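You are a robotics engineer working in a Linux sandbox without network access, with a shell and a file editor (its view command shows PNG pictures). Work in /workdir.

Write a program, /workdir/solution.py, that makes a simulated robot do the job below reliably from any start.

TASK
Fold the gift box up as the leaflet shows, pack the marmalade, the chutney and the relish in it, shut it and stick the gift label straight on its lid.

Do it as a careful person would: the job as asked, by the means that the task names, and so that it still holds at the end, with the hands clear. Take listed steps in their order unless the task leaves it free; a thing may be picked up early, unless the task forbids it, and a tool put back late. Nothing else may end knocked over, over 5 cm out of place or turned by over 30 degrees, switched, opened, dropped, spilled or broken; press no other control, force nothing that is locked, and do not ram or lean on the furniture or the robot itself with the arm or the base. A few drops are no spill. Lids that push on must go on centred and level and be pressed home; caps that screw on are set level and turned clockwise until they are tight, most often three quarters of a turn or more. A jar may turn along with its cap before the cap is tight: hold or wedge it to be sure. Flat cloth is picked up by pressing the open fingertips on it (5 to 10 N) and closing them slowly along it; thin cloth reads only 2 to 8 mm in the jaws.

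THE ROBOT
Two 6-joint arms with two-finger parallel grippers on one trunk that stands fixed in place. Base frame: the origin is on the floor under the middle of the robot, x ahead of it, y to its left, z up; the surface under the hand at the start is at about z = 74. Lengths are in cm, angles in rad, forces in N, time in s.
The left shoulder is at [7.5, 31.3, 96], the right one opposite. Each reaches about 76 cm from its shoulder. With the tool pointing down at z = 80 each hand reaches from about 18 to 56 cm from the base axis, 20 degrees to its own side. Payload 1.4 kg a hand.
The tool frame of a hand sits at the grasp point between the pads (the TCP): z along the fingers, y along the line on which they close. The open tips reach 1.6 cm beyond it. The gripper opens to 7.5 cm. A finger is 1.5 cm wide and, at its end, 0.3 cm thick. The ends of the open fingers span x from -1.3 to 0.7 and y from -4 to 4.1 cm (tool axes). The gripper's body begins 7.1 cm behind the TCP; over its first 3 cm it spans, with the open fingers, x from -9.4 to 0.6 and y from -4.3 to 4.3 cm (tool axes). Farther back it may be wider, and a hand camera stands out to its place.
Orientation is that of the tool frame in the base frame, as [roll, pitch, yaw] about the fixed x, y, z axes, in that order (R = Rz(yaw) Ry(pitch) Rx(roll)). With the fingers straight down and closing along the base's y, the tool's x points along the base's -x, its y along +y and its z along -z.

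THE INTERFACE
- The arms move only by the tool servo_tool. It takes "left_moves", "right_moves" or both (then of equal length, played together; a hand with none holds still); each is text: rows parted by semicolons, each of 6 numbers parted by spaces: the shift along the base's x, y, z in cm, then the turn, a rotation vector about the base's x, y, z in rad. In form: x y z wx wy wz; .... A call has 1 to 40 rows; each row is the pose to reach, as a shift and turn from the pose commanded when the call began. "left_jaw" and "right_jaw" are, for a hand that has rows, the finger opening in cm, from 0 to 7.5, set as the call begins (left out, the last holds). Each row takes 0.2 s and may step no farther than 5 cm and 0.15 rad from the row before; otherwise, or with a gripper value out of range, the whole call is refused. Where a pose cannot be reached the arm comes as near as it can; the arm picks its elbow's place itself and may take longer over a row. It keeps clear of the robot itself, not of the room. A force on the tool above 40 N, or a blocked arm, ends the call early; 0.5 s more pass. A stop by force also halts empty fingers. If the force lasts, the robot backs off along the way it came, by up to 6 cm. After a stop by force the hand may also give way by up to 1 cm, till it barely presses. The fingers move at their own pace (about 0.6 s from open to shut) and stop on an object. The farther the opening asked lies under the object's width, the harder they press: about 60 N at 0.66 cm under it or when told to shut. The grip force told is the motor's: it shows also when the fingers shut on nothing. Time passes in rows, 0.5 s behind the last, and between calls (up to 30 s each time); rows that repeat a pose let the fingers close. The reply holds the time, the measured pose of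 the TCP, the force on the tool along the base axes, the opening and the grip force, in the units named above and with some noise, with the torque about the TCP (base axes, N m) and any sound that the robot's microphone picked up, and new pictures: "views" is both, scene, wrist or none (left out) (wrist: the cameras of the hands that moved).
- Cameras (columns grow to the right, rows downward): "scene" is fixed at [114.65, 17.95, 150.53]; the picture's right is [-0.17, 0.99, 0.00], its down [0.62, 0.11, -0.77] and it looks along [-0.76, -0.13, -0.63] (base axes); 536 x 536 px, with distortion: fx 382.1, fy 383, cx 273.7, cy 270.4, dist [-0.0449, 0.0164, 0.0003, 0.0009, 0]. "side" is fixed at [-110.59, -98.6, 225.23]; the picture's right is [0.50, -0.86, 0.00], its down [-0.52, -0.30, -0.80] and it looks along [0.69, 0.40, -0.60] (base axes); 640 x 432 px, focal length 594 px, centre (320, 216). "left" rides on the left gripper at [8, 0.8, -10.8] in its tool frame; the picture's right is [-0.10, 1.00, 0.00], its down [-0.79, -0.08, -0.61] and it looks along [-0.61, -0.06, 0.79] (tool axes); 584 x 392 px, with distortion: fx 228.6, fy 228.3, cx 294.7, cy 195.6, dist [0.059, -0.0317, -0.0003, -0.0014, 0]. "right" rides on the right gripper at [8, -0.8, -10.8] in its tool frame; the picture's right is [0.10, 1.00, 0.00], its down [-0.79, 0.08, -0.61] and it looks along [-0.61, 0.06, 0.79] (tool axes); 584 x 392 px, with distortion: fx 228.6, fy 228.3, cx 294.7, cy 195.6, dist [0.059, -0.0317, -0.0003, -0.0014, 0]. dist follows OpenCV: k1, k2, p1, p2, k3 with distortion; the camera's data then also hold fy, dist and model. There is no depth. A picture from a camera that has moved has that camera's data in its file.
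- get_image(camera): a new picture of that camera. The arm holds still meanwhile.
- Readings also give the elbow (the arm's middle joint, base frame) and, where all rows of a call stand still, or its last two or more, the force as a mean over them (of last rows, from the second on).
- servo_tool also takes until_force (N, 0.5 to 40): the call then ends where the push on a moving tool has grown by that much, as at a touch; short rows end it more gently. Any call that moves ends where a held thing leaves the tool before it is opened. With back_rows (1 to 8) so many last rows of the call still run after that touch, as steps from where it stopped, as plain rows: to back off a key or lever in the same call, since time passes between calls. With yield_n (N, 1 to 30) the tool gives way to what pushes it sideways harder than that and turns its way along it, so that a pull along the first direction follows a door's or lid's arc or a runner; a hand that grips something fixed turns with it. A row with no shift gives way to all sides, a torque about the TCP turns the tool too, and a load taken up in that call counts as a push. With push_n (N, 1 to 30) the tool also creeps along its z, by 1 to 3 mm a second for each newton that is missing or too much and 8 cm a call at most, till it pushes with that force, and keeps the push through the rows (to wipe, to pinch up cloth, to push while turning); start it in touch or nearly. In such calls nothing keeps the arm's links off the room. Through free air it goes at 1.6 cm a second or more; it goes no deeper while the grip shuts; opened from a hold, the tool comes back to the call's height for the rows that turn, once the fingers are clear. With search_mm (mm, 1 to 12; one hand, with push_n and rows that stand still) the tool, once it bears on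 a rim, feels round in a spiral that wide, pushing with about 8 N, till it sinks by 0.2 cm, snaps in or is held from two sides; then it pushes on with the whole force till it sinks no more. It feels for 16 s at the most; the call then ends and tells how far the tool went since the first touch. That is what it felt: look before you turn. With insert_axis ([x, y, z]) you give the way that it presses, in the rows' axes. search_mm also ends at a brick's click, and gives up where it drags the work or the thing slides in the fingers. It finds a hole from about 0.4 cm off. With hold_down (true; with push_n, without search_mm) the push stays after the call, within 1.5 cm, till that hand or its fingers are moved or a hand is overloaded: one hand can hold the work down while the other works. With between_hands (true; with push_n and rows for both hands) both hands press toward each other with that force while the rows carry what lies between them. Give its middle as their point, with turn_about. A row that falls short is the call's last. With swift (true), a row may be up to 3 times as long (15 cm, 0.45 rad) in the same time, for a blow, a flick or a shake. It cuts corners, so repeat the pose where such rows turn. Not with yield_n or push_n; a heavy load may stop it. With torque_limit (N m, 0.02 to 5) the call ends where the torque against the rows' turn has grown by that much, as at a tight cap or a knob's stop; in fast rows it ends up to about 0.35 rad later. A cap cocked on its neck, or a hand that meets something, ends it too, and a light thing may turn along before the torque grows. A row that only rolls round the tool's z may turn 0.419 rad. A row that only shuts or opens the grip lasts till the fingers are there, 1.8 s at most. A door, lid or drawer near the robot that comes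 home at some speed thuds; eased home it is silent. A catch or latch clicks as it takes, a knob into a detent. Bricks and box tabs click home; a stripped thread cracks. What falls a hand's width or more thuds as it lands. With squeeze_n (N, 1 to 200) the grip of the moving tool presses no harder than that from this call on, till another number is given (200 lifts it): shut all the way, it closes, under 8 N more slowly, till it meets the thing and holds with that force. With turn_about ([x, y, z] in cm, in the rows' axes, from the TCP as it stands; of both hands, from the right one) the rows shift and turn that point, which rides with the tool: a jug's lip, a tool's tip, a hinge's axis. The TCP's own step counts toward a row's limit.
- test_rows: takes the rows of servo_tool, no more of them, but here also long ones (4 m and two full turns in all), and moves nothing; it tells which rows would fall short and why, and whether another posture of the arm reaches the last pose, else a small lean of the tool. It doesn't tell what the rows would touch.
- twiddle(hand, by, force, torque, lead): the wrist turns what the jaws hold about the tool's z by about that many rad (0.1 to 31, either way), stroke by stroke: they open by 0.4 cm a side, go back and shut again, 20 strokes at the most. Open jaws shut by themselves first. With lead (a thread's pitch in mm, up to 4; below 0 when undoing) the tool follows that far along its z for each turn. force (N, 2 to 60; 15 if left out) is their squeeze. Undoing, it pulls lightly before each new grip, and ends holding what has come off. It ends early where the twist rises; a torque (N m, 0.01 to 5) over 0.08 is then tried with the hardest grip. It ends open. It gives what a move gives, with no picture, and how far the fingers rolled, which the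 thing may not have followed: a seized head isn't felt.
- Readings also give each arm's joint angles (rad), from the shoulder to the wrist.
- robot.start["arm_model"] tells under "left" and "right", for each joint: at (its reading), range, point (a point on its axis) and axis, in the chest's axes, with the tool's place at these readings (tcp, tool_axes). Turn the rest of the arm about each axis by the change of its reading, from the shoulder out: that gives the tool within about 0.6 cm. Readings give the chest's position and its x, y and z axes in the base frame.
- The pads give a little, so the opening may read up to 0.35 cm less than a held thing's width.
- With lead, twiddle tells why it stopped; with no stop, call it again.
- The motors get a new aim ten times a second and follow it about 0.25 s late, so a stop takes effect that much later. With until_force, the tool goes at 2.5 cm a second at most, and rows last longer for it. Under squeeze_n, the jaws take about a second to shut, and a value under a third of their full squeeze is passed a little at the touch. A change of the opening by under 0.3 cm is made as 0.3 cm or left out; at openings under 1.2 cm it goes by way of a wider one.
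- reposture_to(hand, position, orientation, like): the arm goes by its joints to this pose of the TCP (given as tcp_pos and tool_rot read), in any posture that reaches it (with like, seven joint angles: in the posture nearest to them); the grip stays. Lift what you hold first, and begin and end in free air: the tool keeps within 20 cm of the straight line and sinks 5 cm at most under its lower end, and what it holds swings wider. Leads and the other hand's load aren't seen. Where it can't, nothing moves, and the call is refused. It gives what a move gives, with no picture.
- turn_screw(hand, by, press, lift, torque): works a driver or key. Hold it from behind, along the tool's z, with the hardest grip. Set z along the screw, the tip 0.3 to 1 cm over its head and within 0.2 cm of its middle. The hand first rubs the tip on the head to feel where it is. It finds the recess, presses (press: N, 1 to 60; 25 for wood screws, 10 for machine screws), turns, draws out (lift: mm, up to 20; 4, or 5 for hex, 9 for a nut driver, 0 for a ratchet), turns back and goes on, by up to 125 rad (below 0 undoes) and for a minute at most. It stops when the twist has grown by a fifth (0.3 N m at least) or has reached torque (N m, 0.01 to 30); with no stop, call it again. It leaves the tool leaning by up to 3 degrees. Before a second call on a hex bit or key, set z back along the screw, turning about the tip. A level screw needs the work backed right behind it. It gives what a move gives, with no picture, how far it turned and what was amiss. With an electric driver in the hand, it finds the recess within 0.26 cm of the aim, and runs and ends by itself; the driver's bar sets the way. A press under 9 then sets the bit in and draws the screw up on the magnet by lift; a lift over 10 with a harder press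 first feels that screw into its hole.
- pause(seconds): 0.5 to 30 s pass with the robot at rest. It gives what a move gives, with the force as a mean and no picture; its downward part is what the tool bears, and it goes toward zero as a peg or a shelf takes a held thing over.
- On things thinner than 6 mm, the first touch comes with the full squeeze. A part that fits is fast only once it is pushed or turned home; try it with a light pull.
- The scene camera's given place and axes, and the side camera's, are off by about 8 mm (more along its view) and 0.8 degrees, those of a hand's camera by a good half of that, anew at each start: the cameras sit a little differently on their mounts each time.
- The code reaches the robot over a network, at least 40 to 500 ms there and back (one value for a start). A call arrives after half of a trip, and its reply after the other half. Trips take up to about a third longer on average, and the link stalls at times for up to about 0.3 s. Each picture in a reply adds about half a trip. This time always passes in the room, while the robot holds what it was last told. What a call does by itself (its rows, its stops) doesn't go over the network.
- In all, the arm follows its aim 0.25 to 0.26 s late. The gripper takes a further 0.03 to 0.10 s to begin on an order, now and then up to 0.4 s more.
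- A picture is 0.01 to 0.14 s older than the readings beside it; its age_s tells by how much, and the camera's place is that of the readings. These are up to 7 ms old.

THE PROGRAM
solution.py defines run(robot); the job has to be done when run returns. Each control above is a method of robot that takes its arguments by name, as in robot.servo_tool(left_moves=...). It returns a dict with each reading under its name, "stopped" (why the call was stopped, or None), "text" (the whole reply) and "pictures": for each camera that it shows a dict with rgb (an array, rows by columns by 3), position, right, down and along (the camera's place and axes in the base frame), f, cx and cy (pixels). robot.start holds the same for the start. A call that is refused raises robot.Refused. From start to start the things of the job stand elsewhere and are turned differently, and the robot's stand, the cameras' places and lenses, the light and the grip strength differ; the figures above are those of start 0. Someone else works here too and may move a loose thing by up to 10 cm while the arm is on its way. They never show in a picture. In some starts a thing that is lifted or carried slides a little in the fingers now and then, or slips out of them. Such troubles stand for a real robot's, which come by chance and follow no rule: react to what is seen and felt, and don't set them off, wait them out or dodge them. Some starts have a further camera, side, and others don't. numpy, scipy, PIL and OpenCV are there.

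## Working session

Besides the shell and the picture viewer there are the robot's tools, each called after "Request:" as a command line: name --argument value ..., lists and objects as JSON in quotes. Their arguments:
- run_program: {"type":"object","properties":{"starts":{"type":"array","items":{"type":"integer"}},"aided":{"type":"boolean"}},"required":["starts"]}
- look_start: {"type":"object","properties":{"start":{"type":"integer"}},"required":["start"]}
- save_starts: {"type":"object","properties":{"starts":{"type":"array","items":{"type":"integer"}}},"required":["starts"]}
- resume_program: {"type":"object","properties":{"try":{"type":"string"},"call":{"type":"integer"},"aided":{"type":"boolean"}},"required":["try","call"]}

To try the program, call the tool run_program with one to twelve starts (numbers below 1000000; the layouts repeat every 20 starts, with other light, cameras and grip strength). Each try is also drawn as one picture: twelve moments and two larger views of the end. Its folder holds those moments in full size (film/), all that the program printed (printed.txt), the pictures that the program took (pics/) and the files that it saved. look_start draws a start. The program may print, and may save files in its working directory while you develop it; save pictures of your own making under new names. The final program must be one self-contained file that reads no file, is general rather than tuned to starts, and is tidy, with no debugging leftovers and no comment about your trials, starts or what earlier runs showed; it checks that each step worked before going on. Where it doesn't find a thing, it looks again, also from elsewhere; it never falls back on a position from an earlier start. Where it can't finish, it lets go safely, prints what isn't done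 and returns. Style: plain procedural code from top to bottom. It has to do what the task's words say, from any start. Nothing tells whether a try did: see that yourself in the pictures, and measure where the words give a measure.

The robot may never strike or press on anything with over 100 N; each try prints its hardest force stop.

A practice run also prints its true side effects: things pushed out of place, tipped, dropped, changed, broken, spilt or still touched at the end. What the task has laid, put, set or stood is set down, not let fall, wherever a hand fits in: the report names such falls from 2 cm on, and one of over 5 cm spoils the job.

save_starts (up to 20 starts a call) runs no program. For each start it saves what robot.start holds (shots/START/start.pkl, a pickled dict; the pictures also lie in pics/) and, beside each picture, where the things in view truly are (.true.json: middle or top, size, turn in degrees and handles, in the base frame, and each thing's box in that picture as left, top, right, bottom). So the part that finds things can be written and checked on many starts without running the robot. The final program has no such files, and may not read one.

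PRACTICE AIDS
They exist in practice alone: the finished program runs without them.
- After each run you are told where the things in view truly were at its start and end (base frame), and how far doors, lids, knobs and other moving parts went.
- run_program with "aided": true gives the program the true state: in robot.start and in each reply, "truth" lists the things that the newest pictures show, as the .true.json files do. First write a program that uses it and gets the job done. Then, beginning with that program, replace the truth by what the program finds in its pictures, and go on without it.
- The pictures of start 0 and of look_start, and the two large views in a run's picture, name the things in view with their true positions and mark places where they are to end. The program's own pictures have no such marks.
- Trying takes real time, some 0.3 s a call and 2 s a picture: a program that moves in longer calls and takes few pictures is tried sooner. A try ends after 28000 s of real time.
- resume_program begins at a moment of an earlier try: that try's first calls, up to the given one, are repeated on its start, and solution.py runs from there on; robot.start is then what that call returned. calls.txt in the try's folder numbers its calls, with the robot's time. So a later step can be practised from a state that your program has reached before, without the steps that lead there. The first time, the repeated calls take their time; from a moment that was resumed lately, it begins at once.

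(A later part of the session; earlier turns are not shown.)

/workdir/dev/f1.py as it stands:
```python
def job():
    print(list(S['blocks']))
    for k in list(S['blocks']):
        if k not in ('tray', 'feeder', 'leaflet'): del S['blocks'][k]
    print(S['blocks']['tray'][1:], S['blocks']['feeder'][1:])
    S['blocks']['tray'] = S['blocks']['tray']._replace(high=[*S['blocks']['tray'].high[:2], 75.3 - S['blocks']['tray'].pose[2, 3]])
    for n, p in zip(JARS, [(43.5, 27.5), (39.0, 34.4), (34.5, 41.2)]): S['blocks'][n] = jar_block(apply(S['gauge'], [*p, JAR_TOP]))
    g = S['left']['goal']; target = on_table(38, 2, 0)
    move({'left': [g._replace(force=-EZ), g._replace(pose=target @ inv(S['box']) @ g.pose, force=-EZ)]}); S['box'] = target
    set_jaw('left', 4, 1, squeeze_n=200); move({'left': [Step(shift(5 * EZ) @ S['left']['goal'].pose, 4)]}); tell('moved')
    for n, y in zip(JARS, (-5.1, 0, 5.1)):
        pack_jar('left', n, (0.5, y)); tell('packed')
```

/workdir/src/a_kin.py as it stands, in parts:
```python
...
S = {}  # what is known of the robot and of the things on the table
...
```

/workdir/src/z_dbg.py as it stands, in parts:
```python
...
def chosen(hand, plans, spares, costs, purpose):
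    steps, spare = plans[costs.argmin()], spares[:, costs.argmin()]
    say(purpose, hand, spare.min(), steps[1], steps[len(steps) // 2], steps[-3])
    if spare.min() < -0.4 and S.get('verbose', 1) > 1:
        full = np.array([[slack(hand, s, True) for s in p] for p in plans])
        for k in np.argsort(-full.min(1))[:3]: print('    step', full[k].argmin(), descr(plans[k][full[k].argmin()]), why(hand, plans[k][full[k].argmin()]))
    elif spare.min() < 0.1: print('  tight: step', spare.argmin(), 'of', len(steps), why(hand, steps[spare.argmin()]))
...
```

```bash
cd /workdir && cat src/c_ctl.py src/d_cam.py src/h_pack.py src/z_dbg.py
```

```text
# ---------------------------------------------------------------- moving the soft arms

FLEX = np.array([0, 0.09, 0.06, 0.45, 0.3, 0]) * DEG  # bend that the motors don't read, per N m
DRAG = np.array([0.35, 1.15, 1.05, 0.85, 0.95, 0.87]) * DEG  # how far friction keeps each joint behind its aim


def motor_angles(hand):
    return np.delete(np.array(S['reply'][hand + '_joint angles']), 2)


def unread(hand, q):
    return S[hand]['offset'] + S[hand]['flex'] * gravity(hand, q)


def true_angles(hand):
    q = motor_angles(hand)
    return q + unread(hand, q)


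def where(hand):
    return fk(hand, true_angles(hand))


def opening(hand):
    return S['reply'][hand + '_finger_gap']


def set_goal(hand, step):
    S[hand].update(goal=step, body=bodies(hand, step))


def anchor(hand):
    """Gives the arm its present pose as an absolute aim, so that later rows start from a known pose."""
    q = np.clip(motor_angles(hand), Q_LOW + 0.02, Q_HIGH - 0.02)
    T = fk(hand, q)
    S['reply'] = S['robot'].reposture_to(hand=hand, position=T[:3, 3].tolist(), like=np.insert(q, 2, 0).tolist(),
                                         orientation=Rotation.from_matrix(T[:3, :3]).as_euler('xyz').tolist())
    S[hand].update(aim=T, want=q, way=np.zeros(6))
    set_goal(hand, Step(where(hand), S[hand]['goal'].jaw))


def between(A, B, t):
    return placed(rotvec(t * logrot(B[:3, :3] @ A[:3, :3].T)) @ A[:3, :3], (1 - t) * apply(A, TIP) + t * apply(B, TIP), TIP)


def apart(A, B):
    return max(np.linalg.norm(apply(A, p) - apply(B, p)) for p in (TIP, ZERO)), np.linalg.norm(logrot(B[:3, :3] @ A[:3, :3].T))


def aim_for(hand, T, force, point):
    """The pose to command so that the tool truly comes to T against the joints' friction and pushes with force."""
    arm = S[hand]
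    q = ik(hand, T)[0]
    q = q - unread(hand, q) + give(hand, q, force, point)
    arm.update(way=np.clip(arm['way'] + (q - arm['want']) / (0.15 * DEG), -1, 1), want=q)
    drag = arm['drag'] * [1, 0.28 + 0.1 * abs(gravity(hand, q)[1]), 1, 1, 1, 1]
    return fk(hand, np.clip(q + arm['way'] * drag + arm['bias'], Q_LOW + 0.005, Q_HIGH - 0.005))


def rows_to(aims):
    """The aims of each hand, with as many aims between them as the limits on a row ask for."""
    rows = {hand: [S[hand]['aim']] for hand in aims}
    for together in zip(*aims.values()):
        count = max(int(max(length / 4.6, angle / 0.145)) + 1 for length, angle in (apart(rows[hand][-1], T) for hand, T in zip(aims, together)))
        for hand, T in zip(aims, together):
            rows[hand] += [between(rows[hand][-1], T, (k + 1) / count) for k in range(count)]
    return {hand: poses[1:] for hand, poses in rows.items()}


def send(aims, **options):
    """Plays lists of aims, one list for each hand. Card that only brushes past both fingers can stop a call, which is then taken up again."""
    while all(aims.values()):
        rows = rows_to(aims)
        for hand in rows:
            start, part = S[hand]['aim'], rows[hand][:40]
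            options[hand + '_moves'] = '; '.join(' '.join('%.5f' % v for v in np.r_[T[:3, 3] - start[:3, 3], logrot(T[:3, :3] @ start[:3, :3].T)]) for T in part)
            S[hand]['aim'] = part[-1]
        reply = S['reply'] = S['robot'].servo_tool(**options)
        stop, done = reply['stopped'], 40
        S['clicks'] = S.get('clicks', 0) + reply['text'].count('click')
        if any(float(cm) + 8 * float(rad) > 1.5 for cm, rad in re.findall(r'short by ([\d.]+) cm and ([\d.]+) rad', reply['text'])):
            stop = 'out of reach'
        if stop:
            rows = {hand: rows.get(hand, [S[hand]['aim']] * max(map(len, rows.values()))) for hand in SIDE}
            goals = {hand: S[hand]['goal'] for hand in SIDE}
            for hand in SIDE:
                anchor(hand)
            let_go = re.search(r'row (\d+) \((\w+) hand\): the held thing left', stop)
            if not let_go or S[let_go[2]]['laden']:
                raise Trouble('a move ended early: ' + stop)
            done = int(let_go[1]) - 1
            for hand in SIDE:
                set_goal(hand, goals[hand])
        aims = {hand: poses[done:] for hand, poses in rows.items()}


def move(ways, pace=1.0, spin=0.035, rest=1, **options):
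    """Takes hands through lists of steps, at pace cm and spin rad a row; the jaws go to the last step's opening at once. A hand that holds the box pushes back."""
    for hand, steps in list(ways.items()):
        holder = S[other(hand)]
        if holder['holding'] and not holder['goal'].jaw and any(np.any(step.force) for step in steps + [S[hand]['goal']]):
            ways.setdefault(other(hand), [holder['goal']._replace(force=np.r_[-step.force[:2], holder['goal'].force[2]]) for step in steps])
    aims = {hand: [] for hand in ways}
    for hand in ways:
        S[hand]['want'] = motor_angles(hand)
        if ways[hand][-1].jaw != S[hand]['goal'].jaw:
            options[hand + '_jaw'] = float(np.clip(ways[hand][-1].jaw, 0, 7.5))
    for together in zip(*ways.values()):
        legs = [(hand, S[hand]['goal'], step) for hand, step in zip(ways, together)]
        count = max(int(max(*np.divide(apart(a.pose, b.pose), [pace, spin]), np.linalg.norm(b.force - a.force) / 3) - 1e-6) + 1 for _, a, b in legs)
        for hand, a, b in legs:
            aims[hand] += [aim_for(hand, between(a.pose, b.pose, t), a.force + t * (b.force - a.force), b.point) for t in np.arange(1, count + 1) / count]
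            set_goal(hand, b)
    send({hand: rows + rows[-1:] * rest for hand, rows in aims.items()}, **options)


def play(hand, steps, **options):
    """Takes a hand through steps, with a call for each opening of the jaws."""
    for _, part in groupby(steps, lambda step: step.jaw):
        move({hand: list(part)}, **options)


def set_jaw(hand, jaw, rows=3, **options):
    """Moves the fingers alone."""
    set_goal(hand, S[hand]['goal']._replace(jaw=jaw))
    send({hand: [S[hand]['aim']] * rows}, **{hand + '_jaw': float(np.clip(jaw, 0, 7.5))}, **options)


def travel(hand, T, jaw=0):
    """Goes through free air to a pose, and adapts the model of the joints' friction to where the move has ended."""
    arm = S[hand]
    if arm['holding']:
        arm['holding'] = False
        move({hand: [Step(shift(height * EZ) @ arm['goal'].pose, arm['goal'].jaw) for height in (0, 3)]}, rest=0)
    anchor(hand)
    if jaw < arm['goal'].jaw:
        set_jaw(hand, jaw, squeeze_n=200)
    way = [ik(hand, arm['goal'].pose)[0]]
    way += find_way(hand, way[0], ik(hand, T)[0], arm['goal'].jaw)
    angles = np.concatenate([np.r_[joint_line(a, b, 3.5), [b]] for a, b in zip(way, way[1:])])
    move({hand: [Step(fk(hand, q), arm['goal'].jaw) for q in angles]}, pace=3.5, spin=0.14, rest=0)
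    miss = np.clip(arm['want'] - motor_angles(hand), -0.8 * DEG, 0.8 * DEG) * (arm['way'] * (way[-1] - way[-2]) > 2 * DEG)
    arm['drag'] = np.clip(arm['drag'] + 0.15 * miss * arm['way'], 0.5 * DRAG, 1.7 * DRAG)
    arm['bias'] = np.clip(arm['bias'] + 0.15 * miss, -0.5 * DEG, 0.5 * DEG)
    if np.linalg.norm(lag(hand)) > 0.6: probe(hand, 'travel')
    if jaw > arm['goal'].jaw:
        set_jaw(hand, jaw, squeeze_n=200)


def park(hand):
    travel(hand, pose(DOWN, [30, 38 * SIDE[hand], 98]))


def lag(hand):
    goal = S[hand]['goal']
    return apply(goal.pose, goal.point) - apply(where(hand), goal.point)


def follow(hand, steps, **options):
    """Takes a hand through steps one by one, pushing the harder the more it has fallen behind."""
    extra = ZERO
    for step in steps:
        move({hand: [step._replace(force=step.force + extra)]}, rest=0, **options)
        extra = 0.9 * extra + 1.6 * lag(hand)
        extra = extra / max(1, np.linalg.norm(extra) / 6)

# ---------------------------------------------------------------- cameras

View = namedtuple('View', 'rgb pose lens dist name')


def camera_pose(picture):
    return pose(np.array([picture['right'], picture['down'], picture['along']]).T, picture['position'])


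def view_of(name, picture):
    """A picture with the best known pose of its camera."""
    lens = np.array([[picture['f'], 0, picture['cx']], [0, picture.get('fy', picture['f']), picture['cy']], [0, 0, 1]])
    T = where(name) @ S[name]['mount'] if name in SIDE else S['cameras'][name]
    return View(np.asarray(picture['rgb']), T, lens, np.array(picture.get('dist', np.zeros(5)), float), name)


def look(name):
    return view_of(name, S['robot'].get_image(camera=name)['pictures'][name])


def project(view, points):
    x, y, z = np.moveaxis(apply(inv(view.pose), points), -1, 0)
    x, y = x / np.maximum(z, 0.01), y / np.maximum(z, 0.01)
    k1, k2, p1, p2, k3 = view.dist
    r2 = np.minimum(x * x + y * y, 2.6)
    scale = 1 + k1 * r2 + k2 * r2 ** 2 + k3 * r2 ** 3
    bent = np.stack([x * scale + 2 * p1 * x * y + p2 * (r2 + 2 * x * x), y * scale + p1 * (r2 + 2 * y * y) + 2 * p2 * x * y], -1)
    return np.where((x * x + y * y < 9)[..., None], bent * np.diag(view.lens)[:2] + view.lens[:2, 2], -999)


def rays(view, pixels):
    straight = cv2.undistortPoints(np.reshape(pixels, (-1, 1, 2)).astype(float), view.lens, view.dist)[:, 0]
    return np.c_[straight, np.ones(len(straight))] @ view.pose[:3, :3].T


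def on_level(view, pixels, z):
    way = rays(view, pixels)
    return view.pose[:3, 3] + way * (z - view.pose[2, 3]) / way[:, 2:]


def in_picture(view, pixels, border=3):
    return ((pixels > border) & (pixels < np.array(view.rgb.shape[1::-1]) - border)).all(-1)


def sample(image, pixels):
    """An image's values at an array of places, rows by columns by 2."""
    return cv2.remap(image, (pixels - 0.5).astype(np.float32), None, cv2.INTER_LINEAR, borderMode=cv2.BORDER_REPLICATE)

# ---------------------------------------------------------------- packing

JAR_RADIUS, JAR_HEIGHT, JAR_TOP = 2.2, 4.2, 78.8
JARS = ('marmalade', 'chutney', 'relish')


def jar_block(place):
    return Block(shift(place), [-2, -2, -JAR_HEIGHT], [2, 2, 0])


def jar_plans(top, lean, wide, rise):
    """Ways to reach down over a jar, one for each turn of the hand about it."""
    axes = [turn(EZ, yaw * DEG) @ turn(EY, -lean * DEG) @ DOWN for yaw in range(-180, 180, 10)]
    return [[Step(placed(R, top + height * EZ, [-0.2, 0, 0.5]), jaw) for height, jaw in [(rise, wide), (0.5, wide), (-1.5, wide)]] for R in axes]


def pack_jar(hand, name, spot):
    """Takes a jar and stands it on a spot of the box's floor."""
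    block = S['blocks'].pop(name)
    seat = apply(S['box'], [*spot, CARD + JAR_HEIGHT])
    options = []
    for lean in (0, 15, 25, 35, 45):
        try:
            (take, a), (put, b) = (best_plans(hand, jar_plans(*part), 0, 'pack the ' + name)[0] for part in [(block.pose[:3, 3], lean, 7.5, 4), (seat, lean, 5.2, 7)])
            options.append((a + b + 0.003 * lean, take, put))
        except Trouble:
            pass
    S['blocks'][name] = block
    if not options:
        raise Trouble('the %s hand has no room to pack the %s' % (hand, name))
    _, take, put = min(options, key=lambda option: option[0])
    make_way(other(hand), take + put)
    travel(hand, take[0].pose, 7.5)
    del S['blocks'][name]
    move({hand: take[1:]})
    set_jaw(hand, 0, 1, squeeze_n=200); probe(hand, 'jar')
    S[hand].update(laden=True, load=ZERO)
    move({hand: [Step(shift(6 * EZ) @ take[-1].pose)]}, rest=0)
    travel(hand, put[0].pose)
    move({hand: [step._replace(jaw=0) for step in put[1:]] + [Step(put[-1].pose, 0, -2.5 * EZ)]}, pace=0.7); probe(hand, 'put')
    S[hand].update(laden=False, load=LOAD[0, :3])
    move({hand: [Step(put[-1].pose)]}, rest=0)
    set_jaw(hand, 5.2, 1)
    move({hand: put[1::-1]}, rest=0)
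    S['blocks'][name] = jar_block(seat)


import pickle, os, time
np.set_printoptions(precision=2, suppress=True, linewidth=200)
LOG = []; TRUTH = {}; CALLS = [0]
LONG = {'front wall': 'front', 'back wall': 'back', 'tuck flap': 'tuck', 'lid': 'lid'}
for _s in SIDE: LONG.update({_s + ' front ear': _s + ' front ear', _s + ' back ear': _s + ' back ear', _s + ' outer wall': _s + ' outer', _s + ' wall top': _s + ' top', _s + ' inner wall': _s + ' inner', _s + ' lid wing': _s + ' wing'})
def short(n): return n if ' ' not in n else ''.join(w[0] for w in n.split())
class Spy:
    def __init__(self, robot): self.r = robot; self.start = robot.start; self.Refused = robot.Refused
    def __getattr__(self, k):
        def f(**kw):
            r = getattr(self.r, k)(**kw); CALLS[0] += 1
            for t in r.get('truth', []) if r.get('pictures') else []: TRUTH[t['name']] = dict(t, call=CALLS[0])
            for l in r['text'].split('\n'):
                if any(w in l for w in ('out of reach', 'sound', 'heard', 'click', 'thud')) and 'can: row 1 (' not in l: print('!!', CALLS[0], l[:170])
            if r.get('stopped'): print('!! stopped', CALLS[0], r['stopped'][:80])
            return r
        return f
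def save_state(name):
    pickle.dump(({k: v for k, v in S.items() if k not in ('robot', 'reply', 'left', 'right', 'blocks')}, {h: dict(S[h], goal=tuple(S[h]['goal'])) for h in SIDE}, {k: tuple(b) for k, b in S['blocks'].items()}, CALLS[0]), open(name + '.pkl', 'wb'))
def load_state(robot, path):
    a, arms, blocks, CALLS[0] = pickle.load(open(path if path[0] == '/' else '/workdir/runs/' + path + '.pkl', 'rb'))
    S.update(a); S['blocks'] = {k: Block(*b) for k, b in blocks.items()}
    for h in SIDE: S[h] = dict({'adrift': False, 'laden': False, 'holding': False}, **arms[h]); set_goal(h, Step(*arms[h]['goal']))
    if robot: S.update(robot=Spy(robot), reply=robot.start)
def truth(*names, cams=('scene', 'left', 'right', 'side')):
    c0 = CALLS[0]
    for cam in cams:
        if cam not in S.get('cameras', cams): continue
        S['robot'].get_image(camera=cam)
        got = {LONG[n[9:]]: t['now'] for n, t in TRUTH.items() if 'now' in t and t['call'] > c0}
        if all(n in got for n in names) and TRUTH['gift box']['call'] > c0: break
    return got
def true_box():
    b = TRUTH['gift box']; yaw = (b['yaw'] + 90) * DEG
    d = [(np.arctan2(t['axis'][1], t['axis'][0]) - yaw + np.pi / 4) % (np.pi / 2) - np.pi / 4 for n, t in TRUTH.items() if 'wall' in n and t['call'] == b['call']]
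    return on_table(*b['centre'][:2], yaw + np.mean(d + [0]))
def tell(tag, *names, adopt=True):
    got = truth(*names); T = S.setdefault('gauge', S['box'] @ inv(true_box())) @ true_box(); d = inv(S['box']) @ T
    print(CALLS[0], tag, ' '.join('%s=%.0f' % (short(n), a) + ('(%.0f)' % S['folds'][n] if abs(a - S['folds'][n]) > 1.5 else '') for n, a in sorted(got.items()) if n in names or abs(a - S['folds'][n]) > 1.5),
          'box %.1f %.1f %.0f' % (d[0, 3], d[1, 3], heading(d) / DEG) + (' tilt %s' % TRUTH['gift box']['tilt'] if TRUTH['gift box']['tilt'] else ''))
    if adopt:
        S['folds'].update(got)
        S['box'] = T
        save_state('c%d' % CALLS[0])
def inbox(p): return apply(inv(S['box']), p)
def descr(step):
    T = inv(S['box']) @ step.pose
    return '(%.1f %.1f %.1f z%+.0f%+.0f%+.0f x%+.0f%+.0f%+.0f)' % (*apply(T, TIP), *T[:3, 2] * 9, *T[:3, 0] * 9)
def say(tag, hand, spare, *steps):
    if S.get('verbose', 1) > 1 or spare < 0.15: print(' ', tag, hand[0], '%.2f' % spare, *[descr(s) for s in steps[:S.get('verbose', 1) * 3 - 3]])
def peek(hand, *names):
    if S.get('robot'): tell('top lag %.1f' % np.linalg.norm(lag(hand)), *names, adopt=False)
class Fake:
    """Robot that follows its aims at once, for trying the planning offline."""
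    Refused = KeyError
    def servo_tool(self, **kw):
        CALLS[0] += 1; r = {'stopped': None, 'text': ''}
        for h in SIDE: r.update({h + '_joint angles': np.insert(S[h]['want'] - give(h, S[h]['want'], S[h]['goal'].force, S[h]['goal'].point), 2, 0), h + '_finger_gap': max(S[h]['goal'].jaw, 6.5 * (kw.get('squeeze_n') == 12))})
        return r
    def reposture_to(self, **kw): CALLS[0] += 1; return S['reply']
def offline(path):
    load_state(None, path); S['robot'] = Fake(); S['reply'] = S['robot'].servo_tool(); globals()['tell'] = lambda *a, **k: None; S['verbose'] = 2

def keep(name, *cams):
    """Saves pictures with the state, for working on the vision offline."""
    pics = {}
    for c in cams or SIDE:
        p = S['robot'].get_image(camera=c)['pictures'][c]; pics[c] = (dict(p), where(c) @ S[c]['mount'] if c in SIDE else None)
    pickle.dump(dict(pics=pics, box=S['box'], folds=dict(S['folds']), bodies={h: body(h, true_angles(h), opening(h)) for h in SIDE}), open('k_%s.pkl' % name, 'wb'))
def why(hand, step, alone=True):
    q, m = ik(hand, step.pose); a = body(hand, q, step.jaw); q2 = q + give(hand, q, step.force, step.point); b = body(hand, q2, step.jaw)
    o = {'limit%s' % q.round(1): (20 * (min(m, (q2 - Q_LOW).min(), (Q_HIGH - q2).min()) - .05), 0), 'arms': (min(arms_gap(a, S[other(hand)]['body'][0]) - 1.5, arms_gap(b, S[other(hand)]['body'][1]) - 2.5), 0)}
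    def put(k, g): o[k] = (g.min(), g.argmin())
    put('table', a[:, 2] - TABLE + .6 * ON_FINGER - RADII - MARGINS)
    for k, bl in S['blocks'].items(): put(k, block_distance(bl, a) - RADII - MARGINS)
    for k, f in panel_frames(step.folds).items(): put(k, panel_distance(k, f, a) + 9 * (k in step.touch) * ON_FINGER - RADII - MARGINS)
    put('trunk', np.min([block_distance(bl, p) for bl in TRUNK for p in (a, b)], 0) - RADII - .8)
    if alone: del o['arms']
    k = min(o, key=lambda k: o[k][0]); return '%s#%d %.2f' % (k, o[k][1], o[k][0])
def chosen(hand, plans, spares, costs, purpose):
    steps, spare = plans[costs.argmin()], spares[:, costs.argmin()]
    say(purpose, hand, spare.min(), steps[1], steps[len(steps) // 2], steps[-3])
    if spare.min() < -0.4 and S.get('verbose', 1) > 1:
        full = np.array([[slack(hand, s, True) for s in p] for p in plans])
        for k in np.argsort(-full.min(1))[:3]: print('    step', full[k].argmin(), descr(plans[k][full[k].argmin()]), why(hand, plans[k][full[k].argmin()]))
    elif spare.min() < 0.1: print('  tight: step', spare.argmin(), 'of', len(steps), why(hand, steps[spare.argmin()]))
def probe(hand, tag=''):
    r = S['reply']; g = S[hand]['goal']
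    if hand + '_wrist_force' in r: print('   ', CALLS[0], tag, 'at', inbox(apply(where(hand), g.point)), 'lag', S['box'][:3, :3].T @ lag(hand), 'rot', (S['box'][:3, :3].T @ logrot(g.pose[:3, :3] @ where(hand)[:3, :3].T) / DEG).round(0), 'F', (S['box'][:3, :3].T @ r[hand + '_wrist_force']).round(0), 'gap', opening(hand), r[hand + '_finger_force'])
def resume(robot, job):
    load_state(robot, FROM)
    try: job()
    except Trouble as e: print('TROUBLE', e)
def watch(hand, name):
    if 'Fake' in str(S['robot']): return
    names = [name] + [PANELS[name].parent] * (PANELS[name].parent != 'base'); got = truth(*names); g = S[hand]['goal']
    box = S['gauge'] @ true_box()
    print('   ', CALLS[0], 'want %.0f' % (g.folds or {}).get(name, -1), [got.get(n) for n in names], 'on panel', apply(inv(panel_frames({**got, 'box': box})[name]) @ where(hand), g.point), 'lag', (S['box'][:3, :3].T @ lag(hand)).round(1))
```

```bash
cd /workdir && cat src/g_fold.py
```

```text
# ---------------------------------------------------------------- ways to fold

def attitudes():
    """Tool axes spread evenly from pointing down to pointing level."""
    k = np.arange(170) + 0.5
    tilt, toward = np.arccos(1 - k / 170), k * np.pi * (3 - 5 ** 0.5)
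    return (turn(EZ, toward[:, None]) @ turn(EY, tilt[:, None]) @ turn(EZ, np.arange(0, 360, 15) * DEG - toward[:, None]) @ DOWN).reshape(-1, 3, 3)


ATTITUDES = attitudes()
NAIL = np.array([0, 0, 1.35])
ON_BASE = [(x, y) for x in (-3.5, 0, 3.5) for y in (1, 4.5, 8)]
ON_FLAP = [(x, y) for x in (-4.5, -2, 1, 4) for y in (14.5, 15.7)]


def presses(hand, spots, scenes, force):
    """Poses in which the shut fingers press on spots of the lying card and are clear of everything in all scenes, and their room."""
    axes = ATTITUDES[ATTITUDES[:, 2, 2] < -0.72][::2]
    spots, axes = np.repeat([[x, y, CARD + 0.3] for x, y in spots], len(axes), 0), np.tile(axes, (len(spots), 1, 1))
    spare = np.full(len(axes), 9.0)
    for changes in [{}] + scenes:
        step = Step(placed(axes, apply(changes.get('box', S['box']), spots), NAIL), 0, -force * EZ, TIP, changes, tuple(set(lying()) - set(changes)))
        spare = np.minimum(spare, slack_of_reachable(hand, step, spare > -0.3, True))
    if spare.max() < -0.3:
        raise Trouble('the %s hand has no room to hold the box' % hand)
    return Step(placed(axes, apply(S['box'], spots), NAIL)[spare > -0.3], 0, -force * EZ), spare[spare > -0.3]


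def make_way(hand, steps):
    """Parks a hand if it stands in the way of the other hand's steps."""
    if min(arms_slack(bodies(other(hand), step), S[hand]['body']) for step in steps) < 1.5:
        park(hand)


def best_plans(hand, plans, costs, purpose):
    spare = rate(hand, plans)
    costs = tightness(spare).max(0) + tightness(spare).mean(0) + costs
    chosen(hand, plans, spare, costs, purpose)
    if spare.min(0).max() < -0.4:
        raise Trouble('the %s hand has no room to %s' % (hand, purpose))
    return [(plans[k], costs[k]) for k in np.argsort(costs)[:20] if spare[:, k].min() >= -0.4]


def hold_for(hand, rated, spots):
    """Picks the plan for a hand and the place of the other hand that go together best, and holds the box down there."""
    holder, scenes = other(hand), [step.folds for step in rated[0][0] if step.folds]
    holds, spare = presses(holder, [(x, y * SIDE[holder]) for x, y in spots], scenes[::-1], 18)
    balls = bodies(holder, holds)
    stays = (np.abs(holds.pose - S[holder]['goal'].pose) < [0.05, 0.05, 0.05, 0.5]).all((1, 2)) & S[holder]['holding']
    room = np.array([np.min([arms_slack(balls, bodies(hand, step)) for step in steps], 0) for steps, _ in rated])
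    spin = np.array([np.max([abs(np.cross(apply(step.pose, step.point) - apply(holds.pose, TIP), step.force)[:, 2]) for step in steps], 0) for steps, _ in rated])
    costs = 0.03 * spin + 0.04 * np.linalg.norm(apply(holds.pose, TIP) - S['box'][:3, 3], axis=1) + tightness(spare) + 3 * tightness(room / 5) + 0.7 * holds.pose[:, 2, 2] - stays + 99 * (room < 0) + [[cost] for _, cost in rated]
    plan, hold = np.unravel_index(costs.argmin(), costs.shape)
    say('hold', holder, min(spare[hold], room[plan, hold]), Step(holds.pose[hold]), rated[plan][0][1])
    if room[plan, hold] < 0:
        raise Trouble('the hands have no room side by side')
    if not stays[hold]:
        T = holds.pose[hold]
        if not S[hand]['laden']:
            make_way(hand, [Step(shift(height * EZ) @ T) for height in (0, 3)])
        travel(holder, shift(2 * EZ) @ T)
        move({holder: [Step(T), Step(T, force=holds.force)]}, pace=0.5)
        S[holder]['holding'] = True
    return rated[plan][0]


def slide_box(target, force=7):
    """Slides the blank over the table under the fingertips of both hands."""
    start = S['box']
    scenes = [{'box': between(start, target, t)} for t in np.linspace(0.2, 1, 5)]
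    ways = {}
    for hand, s in SIDE.items():
        spots = [(x, s * y) for x in (-3.5, 0, 3.5) for y in (12, 15)] + [(9, s * 12)] * (S['folds']['back'] < 3)
        holds, spare = presses(hand, spots, scenes, force)
        inmost = (s * apply(inv(start), bodies(hand, holds)[1])[..., 1] - RADII)[:, :-len(FOREARM)].min(1)
        T = holds.pose[np.argmin(tightness(spare) + tightness(inmost / 4) + 0.7 * holds.pose[:, 2, 2])]
        make_way(other(hand), [Step(T)])
        travel(hand, shift(2 * EZ) @ T)
        places = [apply(box @ inv(start) @ T, NAIL) for box in [start] + [scene['box'] for scene in scenes]]
        rub = [0.38 * force * (b - a) / (np.linalg.norm(b - a) + 0.05) for a, b in zip(places, places[1:])]
        ways[hand] = [Step(T), Step(T, force=-force * EZ)] + [Step(placed(T[:3, :3], p, NAIL), force=f - force * EZ) for p, f in zip(places, rub[:1] + rub)]
    move(ways, pace=0.6)
    for _ in range(2):
        move({hand: [S[hand]['goal']._replace(force=S[hand]['goal'].force + lag(hand) * [1.3, 1.3, 0])] for hand in SIDE})
    for hand in SIDE: probe(hand, "slide")
    S["box"] = target
    move({hand: [Step(way[-1].pose), Step(shift(2.5 * EZ) @ way[-1].pose)] for hand, way in ways.items()}, rest=0)


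def across(frame, tilt, lean, flip):
    """Tool axes that close across a crease: tilted in the sense of the fold, and leaning along the crease."""
    return frame[:3, :3] @ folded(tilt) @ turn(EX, lean * DEG) @ turn(EZ, flip * np.pi / 2) @ DOWN


def pad_end(lean, flip, half):
    """The lowest point of a pad; half is its distance from the jaws' middle toward the panel's free edge."""
    return np.array([0.6 * np.sign(lean * flip), -flip * half, 1.6])


def pinch_up(hand, name, places):
    """Starts a fold in a panel that lies on the table: one fingertip slides up to the edge, the other stands behind the crease, and the hand tips over."""
    frame, rest, length = crease(name), S['folds'][name] * DEG, panel_length(name)
    span = length * np.cos(rest)
    jaw, tilt = min(7.5, span + 1), 37 - S['folds'][name]
    touch = lying(0.8)

    def plan(place, lean, flip):
        heel, toe = pad_end(lean, flip, -jaw / 2), pad_end(lean, flip, jaw / 2)

        def step(point, out, height, tilt, down=0, push=0):
            return Step(placed(across(frame, tilt, lean, flip), apply(frame, [out, place, height - CARD / 2]), point), jaw, frame[:3, :3] @ [-push, 0, -down], point, None, touch)
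        behind = span - 0.3 - jaw
        return [step(toe, span + 0.9, 2 + length * np.sin(rest), -7), step(toe, span + 0.7, 0, -6), step(toe, span + 0.7, 0, -6, 2), step(toe, span - 0.3, 0, -6, 2, 3.3),
                step(heel, behind, CARD, -2.5, 15), step(heel, behind, 0.4, tilt / 2, 18), step(heel, behind, 0.4, tilt, 18), step(heel, behind, 1, tilt), step(heel, behind, 4.4, tilt / 2)]
    choices = [(place, lean, flip) for place in places for lean in range(-30, 31, 6) for flip in (1, -1)]
    steps = best_plans(hand, [plan(*choice) for choice in choices], [0.01 * abs(lean) for _, lean, _ in choices], 'pinch the ' + name)[0][0]
    make_way(other(hand), steps)
    travel(hand, steps[0].pose, jaw)
    move({hand: steps[1:4]}, pace=0.3)
    toe, heel = steps[3].point, steps[4].point
    print('  toe', apply(inv(frame) @ where(hand), toe) - [span, 0, -.14], end='')
    stand = placed(steps[4].pose[:3, :3], [*apply(where(hand), toe)[:2], TABLE], toe)
    move({hand: [Step(stand, jaw, -2.5 * EZ, toe), Step(stand, jaw, -18 * EZ, (5 * heel + toe) / 6)]}, pace=0.3)
    set_jaw(hand, span - 0.6, 1, squeeze_n=10)
    heel = heel * [1, opening(hand) / jaw, 1]
    foot = np.minimum(apply(where(hand), heel), [np.inf, np.inf, TABLE + 0.4])
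    move({hand: [step._replace(pose=placed(step.pose[:3, :3], foot, heel), jaw=span - 0.6, point=heel) for step in steps[5:7]]}, rest=0)
    print('  gaps %.2f %.2f foot %.2f' % (2 * abs(heel[1]), opening(hand), apply(inv(frame), foot)[0]))
    set_jaw(hand, 7.5, squeeze_n=200)
    move({hand: [step._replace(jaw=7.5) for step in steps[7:]]}, pace=1.5, spin=0.08, rest=0)
    note_fold(name, S['folds'][name] + tilt)


def scoop(name, stance, jaw, tilt, angle, push=1, out=0, up=0):
    """The step in which the outer finger of the open hand bears on a panel's edge or, once the panel leans away, on its back."""
    place, lean, flip = stance
    frame, length = crease(name), panel_length(name)
    depth = np.interp(angle, [55, 85, 120], [np.clip(length * np.sin(S['folds'][name] * DEG) - 0.45, 0.3, 1.8), 2.4, 1.8])
    tip = folded(angle) @ [length, place, -CARD / 2] - depth * folded(max(angle, 90 + tilt)) @ EX + folded(tilt) @ [out, 0, up]
    force = push * frame[:3, :3] @ folded(angle) @ [-np.interp(angle - tilt, [25, 65], [2.5, 0]), 0, resistance(name, angle) / np.hypot(*tip[::2])]
    point = pad_end(lean, flip, jaw / 2)
    return Step(placed(across(frame, tilt, lean, flip), apply(frame, tip), point), jaw, force, point, {name: angle}, lying() + (name,))


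def scoop_to(name, stance, jaw, first, last, end):
    rest = S['folds'][name]
    return ([scoop(name, stance, jaw, first, rest, 0, out, up) for out, up in [(0.9, 2.5), (0.9, 0), (0.1, 0)]]
            + [scoop(name, stance, jaw, np.interp(angle, [60, 90], [first, last]), angle) for angle in np.linspace(rest, end, int((end - rest) / 14) + 2)])


def stances(places, most=33):
    return [(place, lean, flip) for place in places for lean in np.linspace(-most, most, 7) for flip in (1, -1)]


def sweep_over(hand, name, places, end):
    """Folds a panel whose edge is off the table far over, and lets it come back gently."""
    rest = rest_after(name, end)

    def plan(stance, first, last):
        back = [scoop(name, stance, 3.5, last, rest + part * (end - rest), part) for part in (0.75, 0.5, 0.25)]
        return scoop_to(name, stance, 3.5, first, last, end) + back + [scoop(name, stance, 3.5, last, rest, 0, 1, up) for up in (0, 5)]
    choices = [(stance, first, last) for stance in stances(places) for first, last in [(-8, 0), (-14, -14)]]
    steps = hold_for(hand, best_plans(hand, [plan(*choice) for choice in choices], [0.004 * abs(stance[1]) for stance, _, _ in choices], 'fold the ' + name), ON_BASE)
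    travel(hand, steps[0].pose, 3.5)
    low = [step for step in steps[1:-5] if step.folds[name] < max(65, S['folds'][name] + 1)]
    move({hand: low}, pace=0.4)
    follow(hand, steps[1 + len(low):-5] + steps[-6:-5], pace=0.5); peek(hand, name)
    move({hand: steps[-5:]}, rest=0)
    note_fold(name, end)


def take_up(hand, name, places, carry, spots=None):
    """Raises a panel whose edge is off the table till the fingers can grip it, and carries it through a list of folds."""
    upright = panel_frames({name: 90})[name]

    def plan(stance, first):
        grip = scoop(name, stance, 4.5, 0, 90, 0, 2.1)

        def carried(folds, jaw=0, back=0):
            T = panel_frames(folds)[name] @ inv(upright) @ grip.pose @ shift([0, 0, -back])
            return Step(T, jaw, carrying_force(folds, name, T[:3, 3]) * (jaw == 0), ZERO, folds, grip.touch)
        return (scoop_to(name, stance, 4.5, first, 0, 90) + [scoop(name, stance, 1.5, 0, 90)] + [carried(folds) for folds in [{name: 90}] + carry]
                + [carried(carry[-1], 3.5), carried(carry[-1], 3.5, 3.5)])
    choices = [(stance, first) for stance in stances(places) for first in (-15, -8, -1)]
    rated = best_plans(hand, [plan(*choice) for choice in choices], [0.004 * abs(stance[1]) + 0.01 * abs(first + 10) for stance, first in choices], 'raise the ' + name)
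    split = -len(carry) - 2
    steps = hold_for(hand, [(steps[:split] if spots else steps, cost) for steps, cost in rated], ON_BASE)
    steps = next(whole for whole, _ in rated if whole[0] is steps[0])
    travel(hand, steps[0].pose, steps[0].jaw)
    play(hand, steps[1:split], pace=0.4)
    set_jaw(hand, 0, 1); print('  grip', opening(hand))
    S[hand]['laden'] = True
    if spots:
        hold_for(hand, [(steps[split - 1:], 0)], spots)
    move({hand: steps[split:-2]})
    S[hand]['laden'] = False
    set_jaw(hand, 3.5, 1)
    move({hand: steps[-2:]}, rest=0)


def carrying_force(folds, held, point):
    """The push at a point of the held panel that keeps the first of the folds against its crease, with a little pull away from the crease."""
    name = next(iter(folds))
    frame, torque = crease(name, folds), resistance(name, folds[name])
    if name != held:
        point, torque = crease(held, folds)[:3, 3], torque - resistance(held, folds[held], 90)
    arm = apply(inv(frame), point) * [1, 0, 1]
    return frame[:3, :3] @ (np.cross(-EY, arm) * torque / (arm @ arm) + unit(arm))


def attitude_chain(spares):
    """The cheapest smooth chain of attitudes through stations; each of spares gives the room at its station for the attitudes wanted."""
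    turns = np.zeros((len(ATTITUDES), 1))
    chains, costs, least = np.zeros((1, 0), int), np.zeros(1), np.full(1, 9.0)
    for spare_at in spares:
        spare = spare_at(turns.min(1) < 0.5)
        total = costs + np.where(turns < 0.5, 2 * turns ** 2, 1e9)
        kept = np.argsort(total.min(1) + tightness(spare))[:np.clip((spare > -1).sum(), 1, 300)]
        before = total.argmin(1)[kept]
        chains, costs, least = np.c_[chains[before], kept], total[kept, before] + tightness(spare[kept]), np.minimum(least[before], spare[kept])
        turns = np.arccos(np.clip((ATTITUDES.reshape(-1, 9) @ ATTITUDES[kept].reshape(-1, 9).T - 1) / 2, -1, 1))
    best = np.argmin(costs + len(spares) * tightness(least))
    return least[best], ATTITUDES[chains[best]]


def push_plan(hand, name, end, point, alone=True):
    """The start, the way there and the way back for a fingertip that folds an upright panel; it bears on its back at a point given on the flat blank."""
    rest, back = S['folds'][name], rest_after(name, end)
    angles, sense = np.linspace(rest, end, int(abs(end - rest) / 18) + 2), np.sign(end - rest)
    radius = (point - PANELS[name].hinge[:2]) @ PANELS[name].out[:2]
    touched = min(PANELS, key=lambda panel: outside(PANELS[panel].corners, np.array(point)))

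    def step(finger, R, angle, torque=0, gap=0):
        T = panel_frames({name: angle})[touched]
        reach = 0.3 + np.abs(T[:3, 2] @ R)[..., :2] @ [0.3, 0.15 * (finger == 0)]
        nail = NAIL + 2.65 * finger * EY
        at = apply(T, [*point, CARD / 2]) - np.multiply.outer(reach + gap + CARD / 2, sense * T[:3, 2])
        return Step(placed(R, at, nail), 5 * abs(finger), torque / radius * T[:3, 2], nail, {name: angle}, () if gap else (touched,))

    def room(finger, angle, gap, wanted):
        spare = slack_of_reachable(hand, step(finger, ATTITUDES, angle, gap=gap), wanted, alone)
        return np.minimum(np.minimum(spare, 4 * spare), slack_of_reachable(hand, step(finger, ATTITUDES, angle), spare > -0.25, alone))
    plans = []
    for finger in (0, 1, -1):
        plans.append(attitude_chain([partial(room, finger, angle, np.interp(angle, [50, 110], [1.5, 0.8])) for angle in angles]) + (finger,))
        if plans[-1][0] > 0.25:
            break
    spare, chain, finger = max(plans, key=lambda plan: plan[0])
    steps = [step(finger, R, angle, resistance(name, angle)) for R, angle in zip(chain, angles)]
    say('push %d' % finger, hand, spare, steps[0], steps[len(steps) // 2], steps[-1])
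    if spare < -0.4:
        raise Trouble('the %s hand has no room to fold the %s' % (hand, name))
    way = [(R, angle) for R, angle in zip(chain, angles) if sense * (angle - back) > -18][::-1]
    return (step(finger, chain[0], rest, gap=1.5), steps,
            [step(finger, R, angle, sense * max(sense * resistance(name, angle, end), 0)) for R, angle in way] + [step(finger, *way[-1], gap=0.8)])


def push_over(hand, name, end, point):
    start, forth, back = push_plan(hand, name, end, point)
    hold_for(hand, [(forth, 0)], ON_BASE + [(0, 13)])
    travel(hand, start.pose, start.jaw)
    move({hand: forth}, pace=0.6, rest=2)
    move({hand: back}, spin=0.06, rest=0)
    note_fold(name, end)


def raise_side(hand):
    """Slips a finger under the front edge of a side's inner wall and swings the whole side up, without bending it any further."""
    outer, inner, s = hand + ' outer', hand + ' inner', SIDE[hand]
    jaw, end = 5.5, 94

    def plan(tilt, yaw):
        R = S['box'][:3, :3] @ turn(EZ, -s * yaw * DEG) @ turn(EY, -tilt * DEG) @ turn(EZ, s * np.pi / 2) @ DOWN

        def step(angle, bend=0, ahead=0.6, up=0):
            folds = {outer: angle, inner: S['folds'][inner] + bend}
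            edge = apply(panel_frames(folds)[inner], [-5.15, s * np.interp(angle, [0, 60], [22, 21]), 0])
            point = np.array([0.6, -np.sign(R[2, 1]) * jaw / 2, 1.6 - np.interp(angle, [20, 60], [under / -R[2, 2], 2.4])])
            return Step(placed(R, edge + S['box'][:3, :3] @ [ahead, 0, up], point), jaw, ZERO, point, folds, (inner,))
        return ([step(start, 0, -2, 3), step(start, 0, -2), step(start)] + [step(angle, 16) for angle in np.linspace(start + 5, end, 7)]
                + [step(angle, 8) for angle in (70, 55)] + [step(38), step(36, 0, -3)])
    start, under = S['folds'][outer], min(apply(panel_frames()[inner], [0, s * 22, 0])[2] - TABLE - 0.35, 1.5)
    choices = [(tilt, yaw) for tilt in (42, 47, 52) for yaw in range(-24, 25, 8)]
    rated = best_plans(hand, [plan(*choice) for choice in choices], [0.01 * abs(yaw) - 0.02 * tilt for tilt, yaw in choices], 'raise its side')
    steps = rated[0][0] if S['folds'][other(hand) + ' top'] > 45 else hold_for(hand, rated, ON_BASE)
    travel(hand, steps[0].pose, jaw)
    for k in range(1, 10, 2): move({hand: steps[k:k + 2]}, pace=0.5); watch(hand, inner)
    move({hand: steps[11:]}, pace=0.5)
    note_fold(outer, end)


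def wall_grip(name, stance, angle, jaw, out=0, down=0):
    """The step in which the fingers reach over a wall from its top."""
    place, lean, flip = stance
    frame, double = crease(name), name.endswith('outer')
    tip = apply(frame, folded(angle) @ [3.3 + out, place, 0.33 * double])
    return Step(placed(across(frame, angle - 90, lean, flip), tip, TIP), jaw, -down * EZ, TIP, {name: angle}, tuple(panel for panel in PANELS if panel.split()[0] == name.split()[0] and 'wing' not in panel))


def carry_box(hand, target):
    """Takes the box by the finished wall on the hand's side, slides it to a pose and keeps hold of it there."""
    start = S['box']

    def plan(stance):
        steps = [wall_grip(hand + ' outer', stance, 90, *part) for part in [(4, 5), (4, 0), (0, 0, 1.5)]]
        return steps + [steps[-1]._replace(pose=box @ inv(start) @ steps[-1].pose, folds={'box': box}) for box in (between(start, target, t) for t in (0.33, 0.67, 1))]
    choices = stances((-2, 0, 2), 42)
    steps = best_plans(hand, [plan(stance) for stance in choices], [0.005 * abs(stance[1]) for stance in choices], 'take the box')[0][0]
    make_way(other(hand), steps)
    travel(hand, steps[0].pose, steps[0].jaw)
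    move({hand: steps[1:2]})
    set_jaw(hand, 0, 1, squeeze_n=30)
    move({hand: steps[2:] + [steps[-1]._replace(force=-7 * EZ)]})
    S['box'] = target


def ear_hold(hand):
    """Steps that lay a finger's back edge across the back ear of the hand's side and draw the back wall upright by it, till the other finger bears on the front ear."""
    ears, s = (hand + ' back ear', hand + ' front ear'), SIDE[hand]

    def plan(lean, swing):
        R = across(crease('front'), 0, s * lean, -s) @ turn(unit([1, 0, -1]), s * swing * DEG)
        jaw = 2.8 * np.cos(swing * DEG) - 1
        edge = np.array([-1.8, -s * (jaw / 2 + 0.3), 0.25])

        def step(part, down=0, ahead=0, height=0):
            folds = {name: S['folds'][name] + part * (end - S['folds'][name]) for name, end in [('back', 92), (ears[0], 90)]}
            at = apply(panel_frames(folds)[ears[0]], [10.9, 13.6 * s, CARD / 2])
            return Step(placed(R, at + height * EZ, edge), jaw, S['box'][:3, :3] @ [-ahead, 0, -down], edge, {**folds, 'front': 90}, ears)
        return [step(0, height=2.5), step(0), step(0, 7)] + [step(part, 7, 1.5) for part in (0.2, 0.4, 0.6, 0.8, 1)] + [step(1, 8, 4.5), step(1, 14, 1)]
    choices = [(lean, swing) for lean in range(18, 43, 6) for swing in (0, 10, 20, 30)]
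    return best_plans(hand, [plan(*choice) for choice in choices], [0.01 * (swing - lean) for lean, swing in choices], 'hold the walls up')[0][0]


def hold_walls_up(hand):
    """Sets the front and back walls upright and keeps them so with one hand."""
    helper, drawing = other(hand), ear_hold(hand)
    rest = S['folds']['front']
    plans = [[wall_grip('front', stance, *part) for part in [(rest, 4.5, 5), (rest, 4.5), (91, 0), (91, 3), (91, 3, 5)]] for stance in stances((3 * SIDE[hand], 4.5 * SIDE[hand]))]
    room = np.array([min(arms_slack(bodies(helper, steps[k]), bodies(hand, drawing[-1])) for k in (2, 4)) for steps in plans])
    steps = best_plans(helper, plans, 3 * tightness(room / 3), 'take the front wall')[0][0]
    make_way(hand, steps)
    travel(helper, steps[0].pose, steps[0].jaw)
    move({helper: steps[1:2]})
    set_jaw(helper, 0, 1, squeeze_n=30)
    move({helper: steps[2:3]})
    S['folds']['front'] = 90
    travel(hand, drawing[0].pose, drawing[0].jaw)
    move({hand: drawing[1:3]}, pace=0.4); probe(hand, 'landed')
    move({hand: drawing[3:]}, pace=0.4); probe(hand, 'drawn')
    S['folds'].update(drawing[-1].folds, back=90)
    set_jaw(helper, 3, 1, squeeze_n=200)
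    move({helper: steps[4:]}, rest=0)


def roll_over(hand):
    """Takes the half-raised side between the open fingers from outside, pushes it upright, turns its inner wall down and squeezes that home."""
    outer, top, inner = (hand + part for part in (' outer', ' top', ' inner'))
    frame, holder = crease(outer), other(hand)
    touch = (outer, top, inner, hand + ' front ear', hand + ' back ear')
    clear = apply(inv(frame) @ panel_frames()[inner], [0, 20.2 * SIDE[hand], -1.6]) + [3.1, 0, -3.1]

    def plan(first, last, lean, flip):
        def step(out, height, tilt, jaw, wall=0, rolled=0, push=0, down=0):
            point, place = np.array([0, -flip * max(jaw, 0.95) / 2, 1.6]), np.interp(height, [2, 4.5], [last, first])
            folds = {outer: wall, top: rolled / 2, inner: rolled / 2} if wall else None
            return Step(placed(across(frame, tilt, lean, flip), apply(frame, [out, place, height]), point), jaw, -push * frame[:3, 0] - down * EZ, point, folds, touch if wall else ())
        return [step(*clear[::2], -45, 4.4), step(5.5, 4.6, -45, 4.4, 70, 25, 1), step(2.8, 5, -45, 4.4, 82, 25, 1.5), step(0.9, 5.1, -42, 4.4, 90, 50, 3, 2), step(0.5, 5, -25, 4.4, 90, 85, 2.5, 2),
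                step(0.4, 4.6, -10, 4.4, 90, 110, 2, 3), step(0.4, 3.6, -4, 4.4, 90, 140, 1.5, 4), step(0.3, 2.2, 0, 4.4, 90, 150, 1, 3), step(0.14, 2.2, 0, 0, 90, 180, 0, 3),
                step(0.14, 1.8, 0, 1, 90, 180, -3, 7), step(1.2, 2.2, 0, 5, 90, 180), step(1.2, 9, 0, 5, 90, 180)]
    choices = [(first, last, lean, flip) for first, last in [(0, 0), (0, 1.5), (0, -1.5), (1, -1), (-1, 1)] for lean in range(-42, 43, 6) for flip in (1, -1)]
    rated = best_plans(hand, [plan(*choice) for choice in choices], [0.004 * abs(lean) + 0.03 * abs(first - last) for first, last, lean, _ in choices], 'roll its side over')
    steps = rated[0][0]
    travel(hand, steps[0].pose, steps[0].jaw)
    move({hand: steps[1:8]}, pace=0.4); show(hand)
    S['clicks'] = 0
    for _ in range(3):
        if not S['clicks']:
            move({hand: steps[8:9]}, rest=3); show(hand)
            set_jaw(hand, 1, 1); show(hand)
            move({hand: steps[9:10]}, pace=0.3); show(hand)
    move({hand: steps[10:]}, rest=0)
    S['folds'].update(steps[-1].folds)
```

```bash
cd /workdir && python3 - <<'E'
import re
s=open('src/z_dbg.py').read()
s=s.replace("def chosen(hand, plans, spares, costs, purpose):\n","def chosen(hand, plans, spares, costs, purpose):\n    if 'pack' in purpose and S.get('verbose', 1) < 2: return\n")
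open('src/z_dbg.py','w').write(s)
E
./go dev/f1.py 088_start9/c331; grep -n "verbose" src/z_dbg.py | head -3 | cut -c1-100
```

```text
50:    if S.get('verbose', 1) > 1 or spare < 0.15: print(' ', tag, hand[0], '%.2f' % spare, *[descr(
62:    load_state(None, path); S['robot'] = Fake(); S['reply'] = S['robot'].servo_tool(); globals()[
81:    if 'pack' in purpose and S.get('verbose', 1) < 2: return
```

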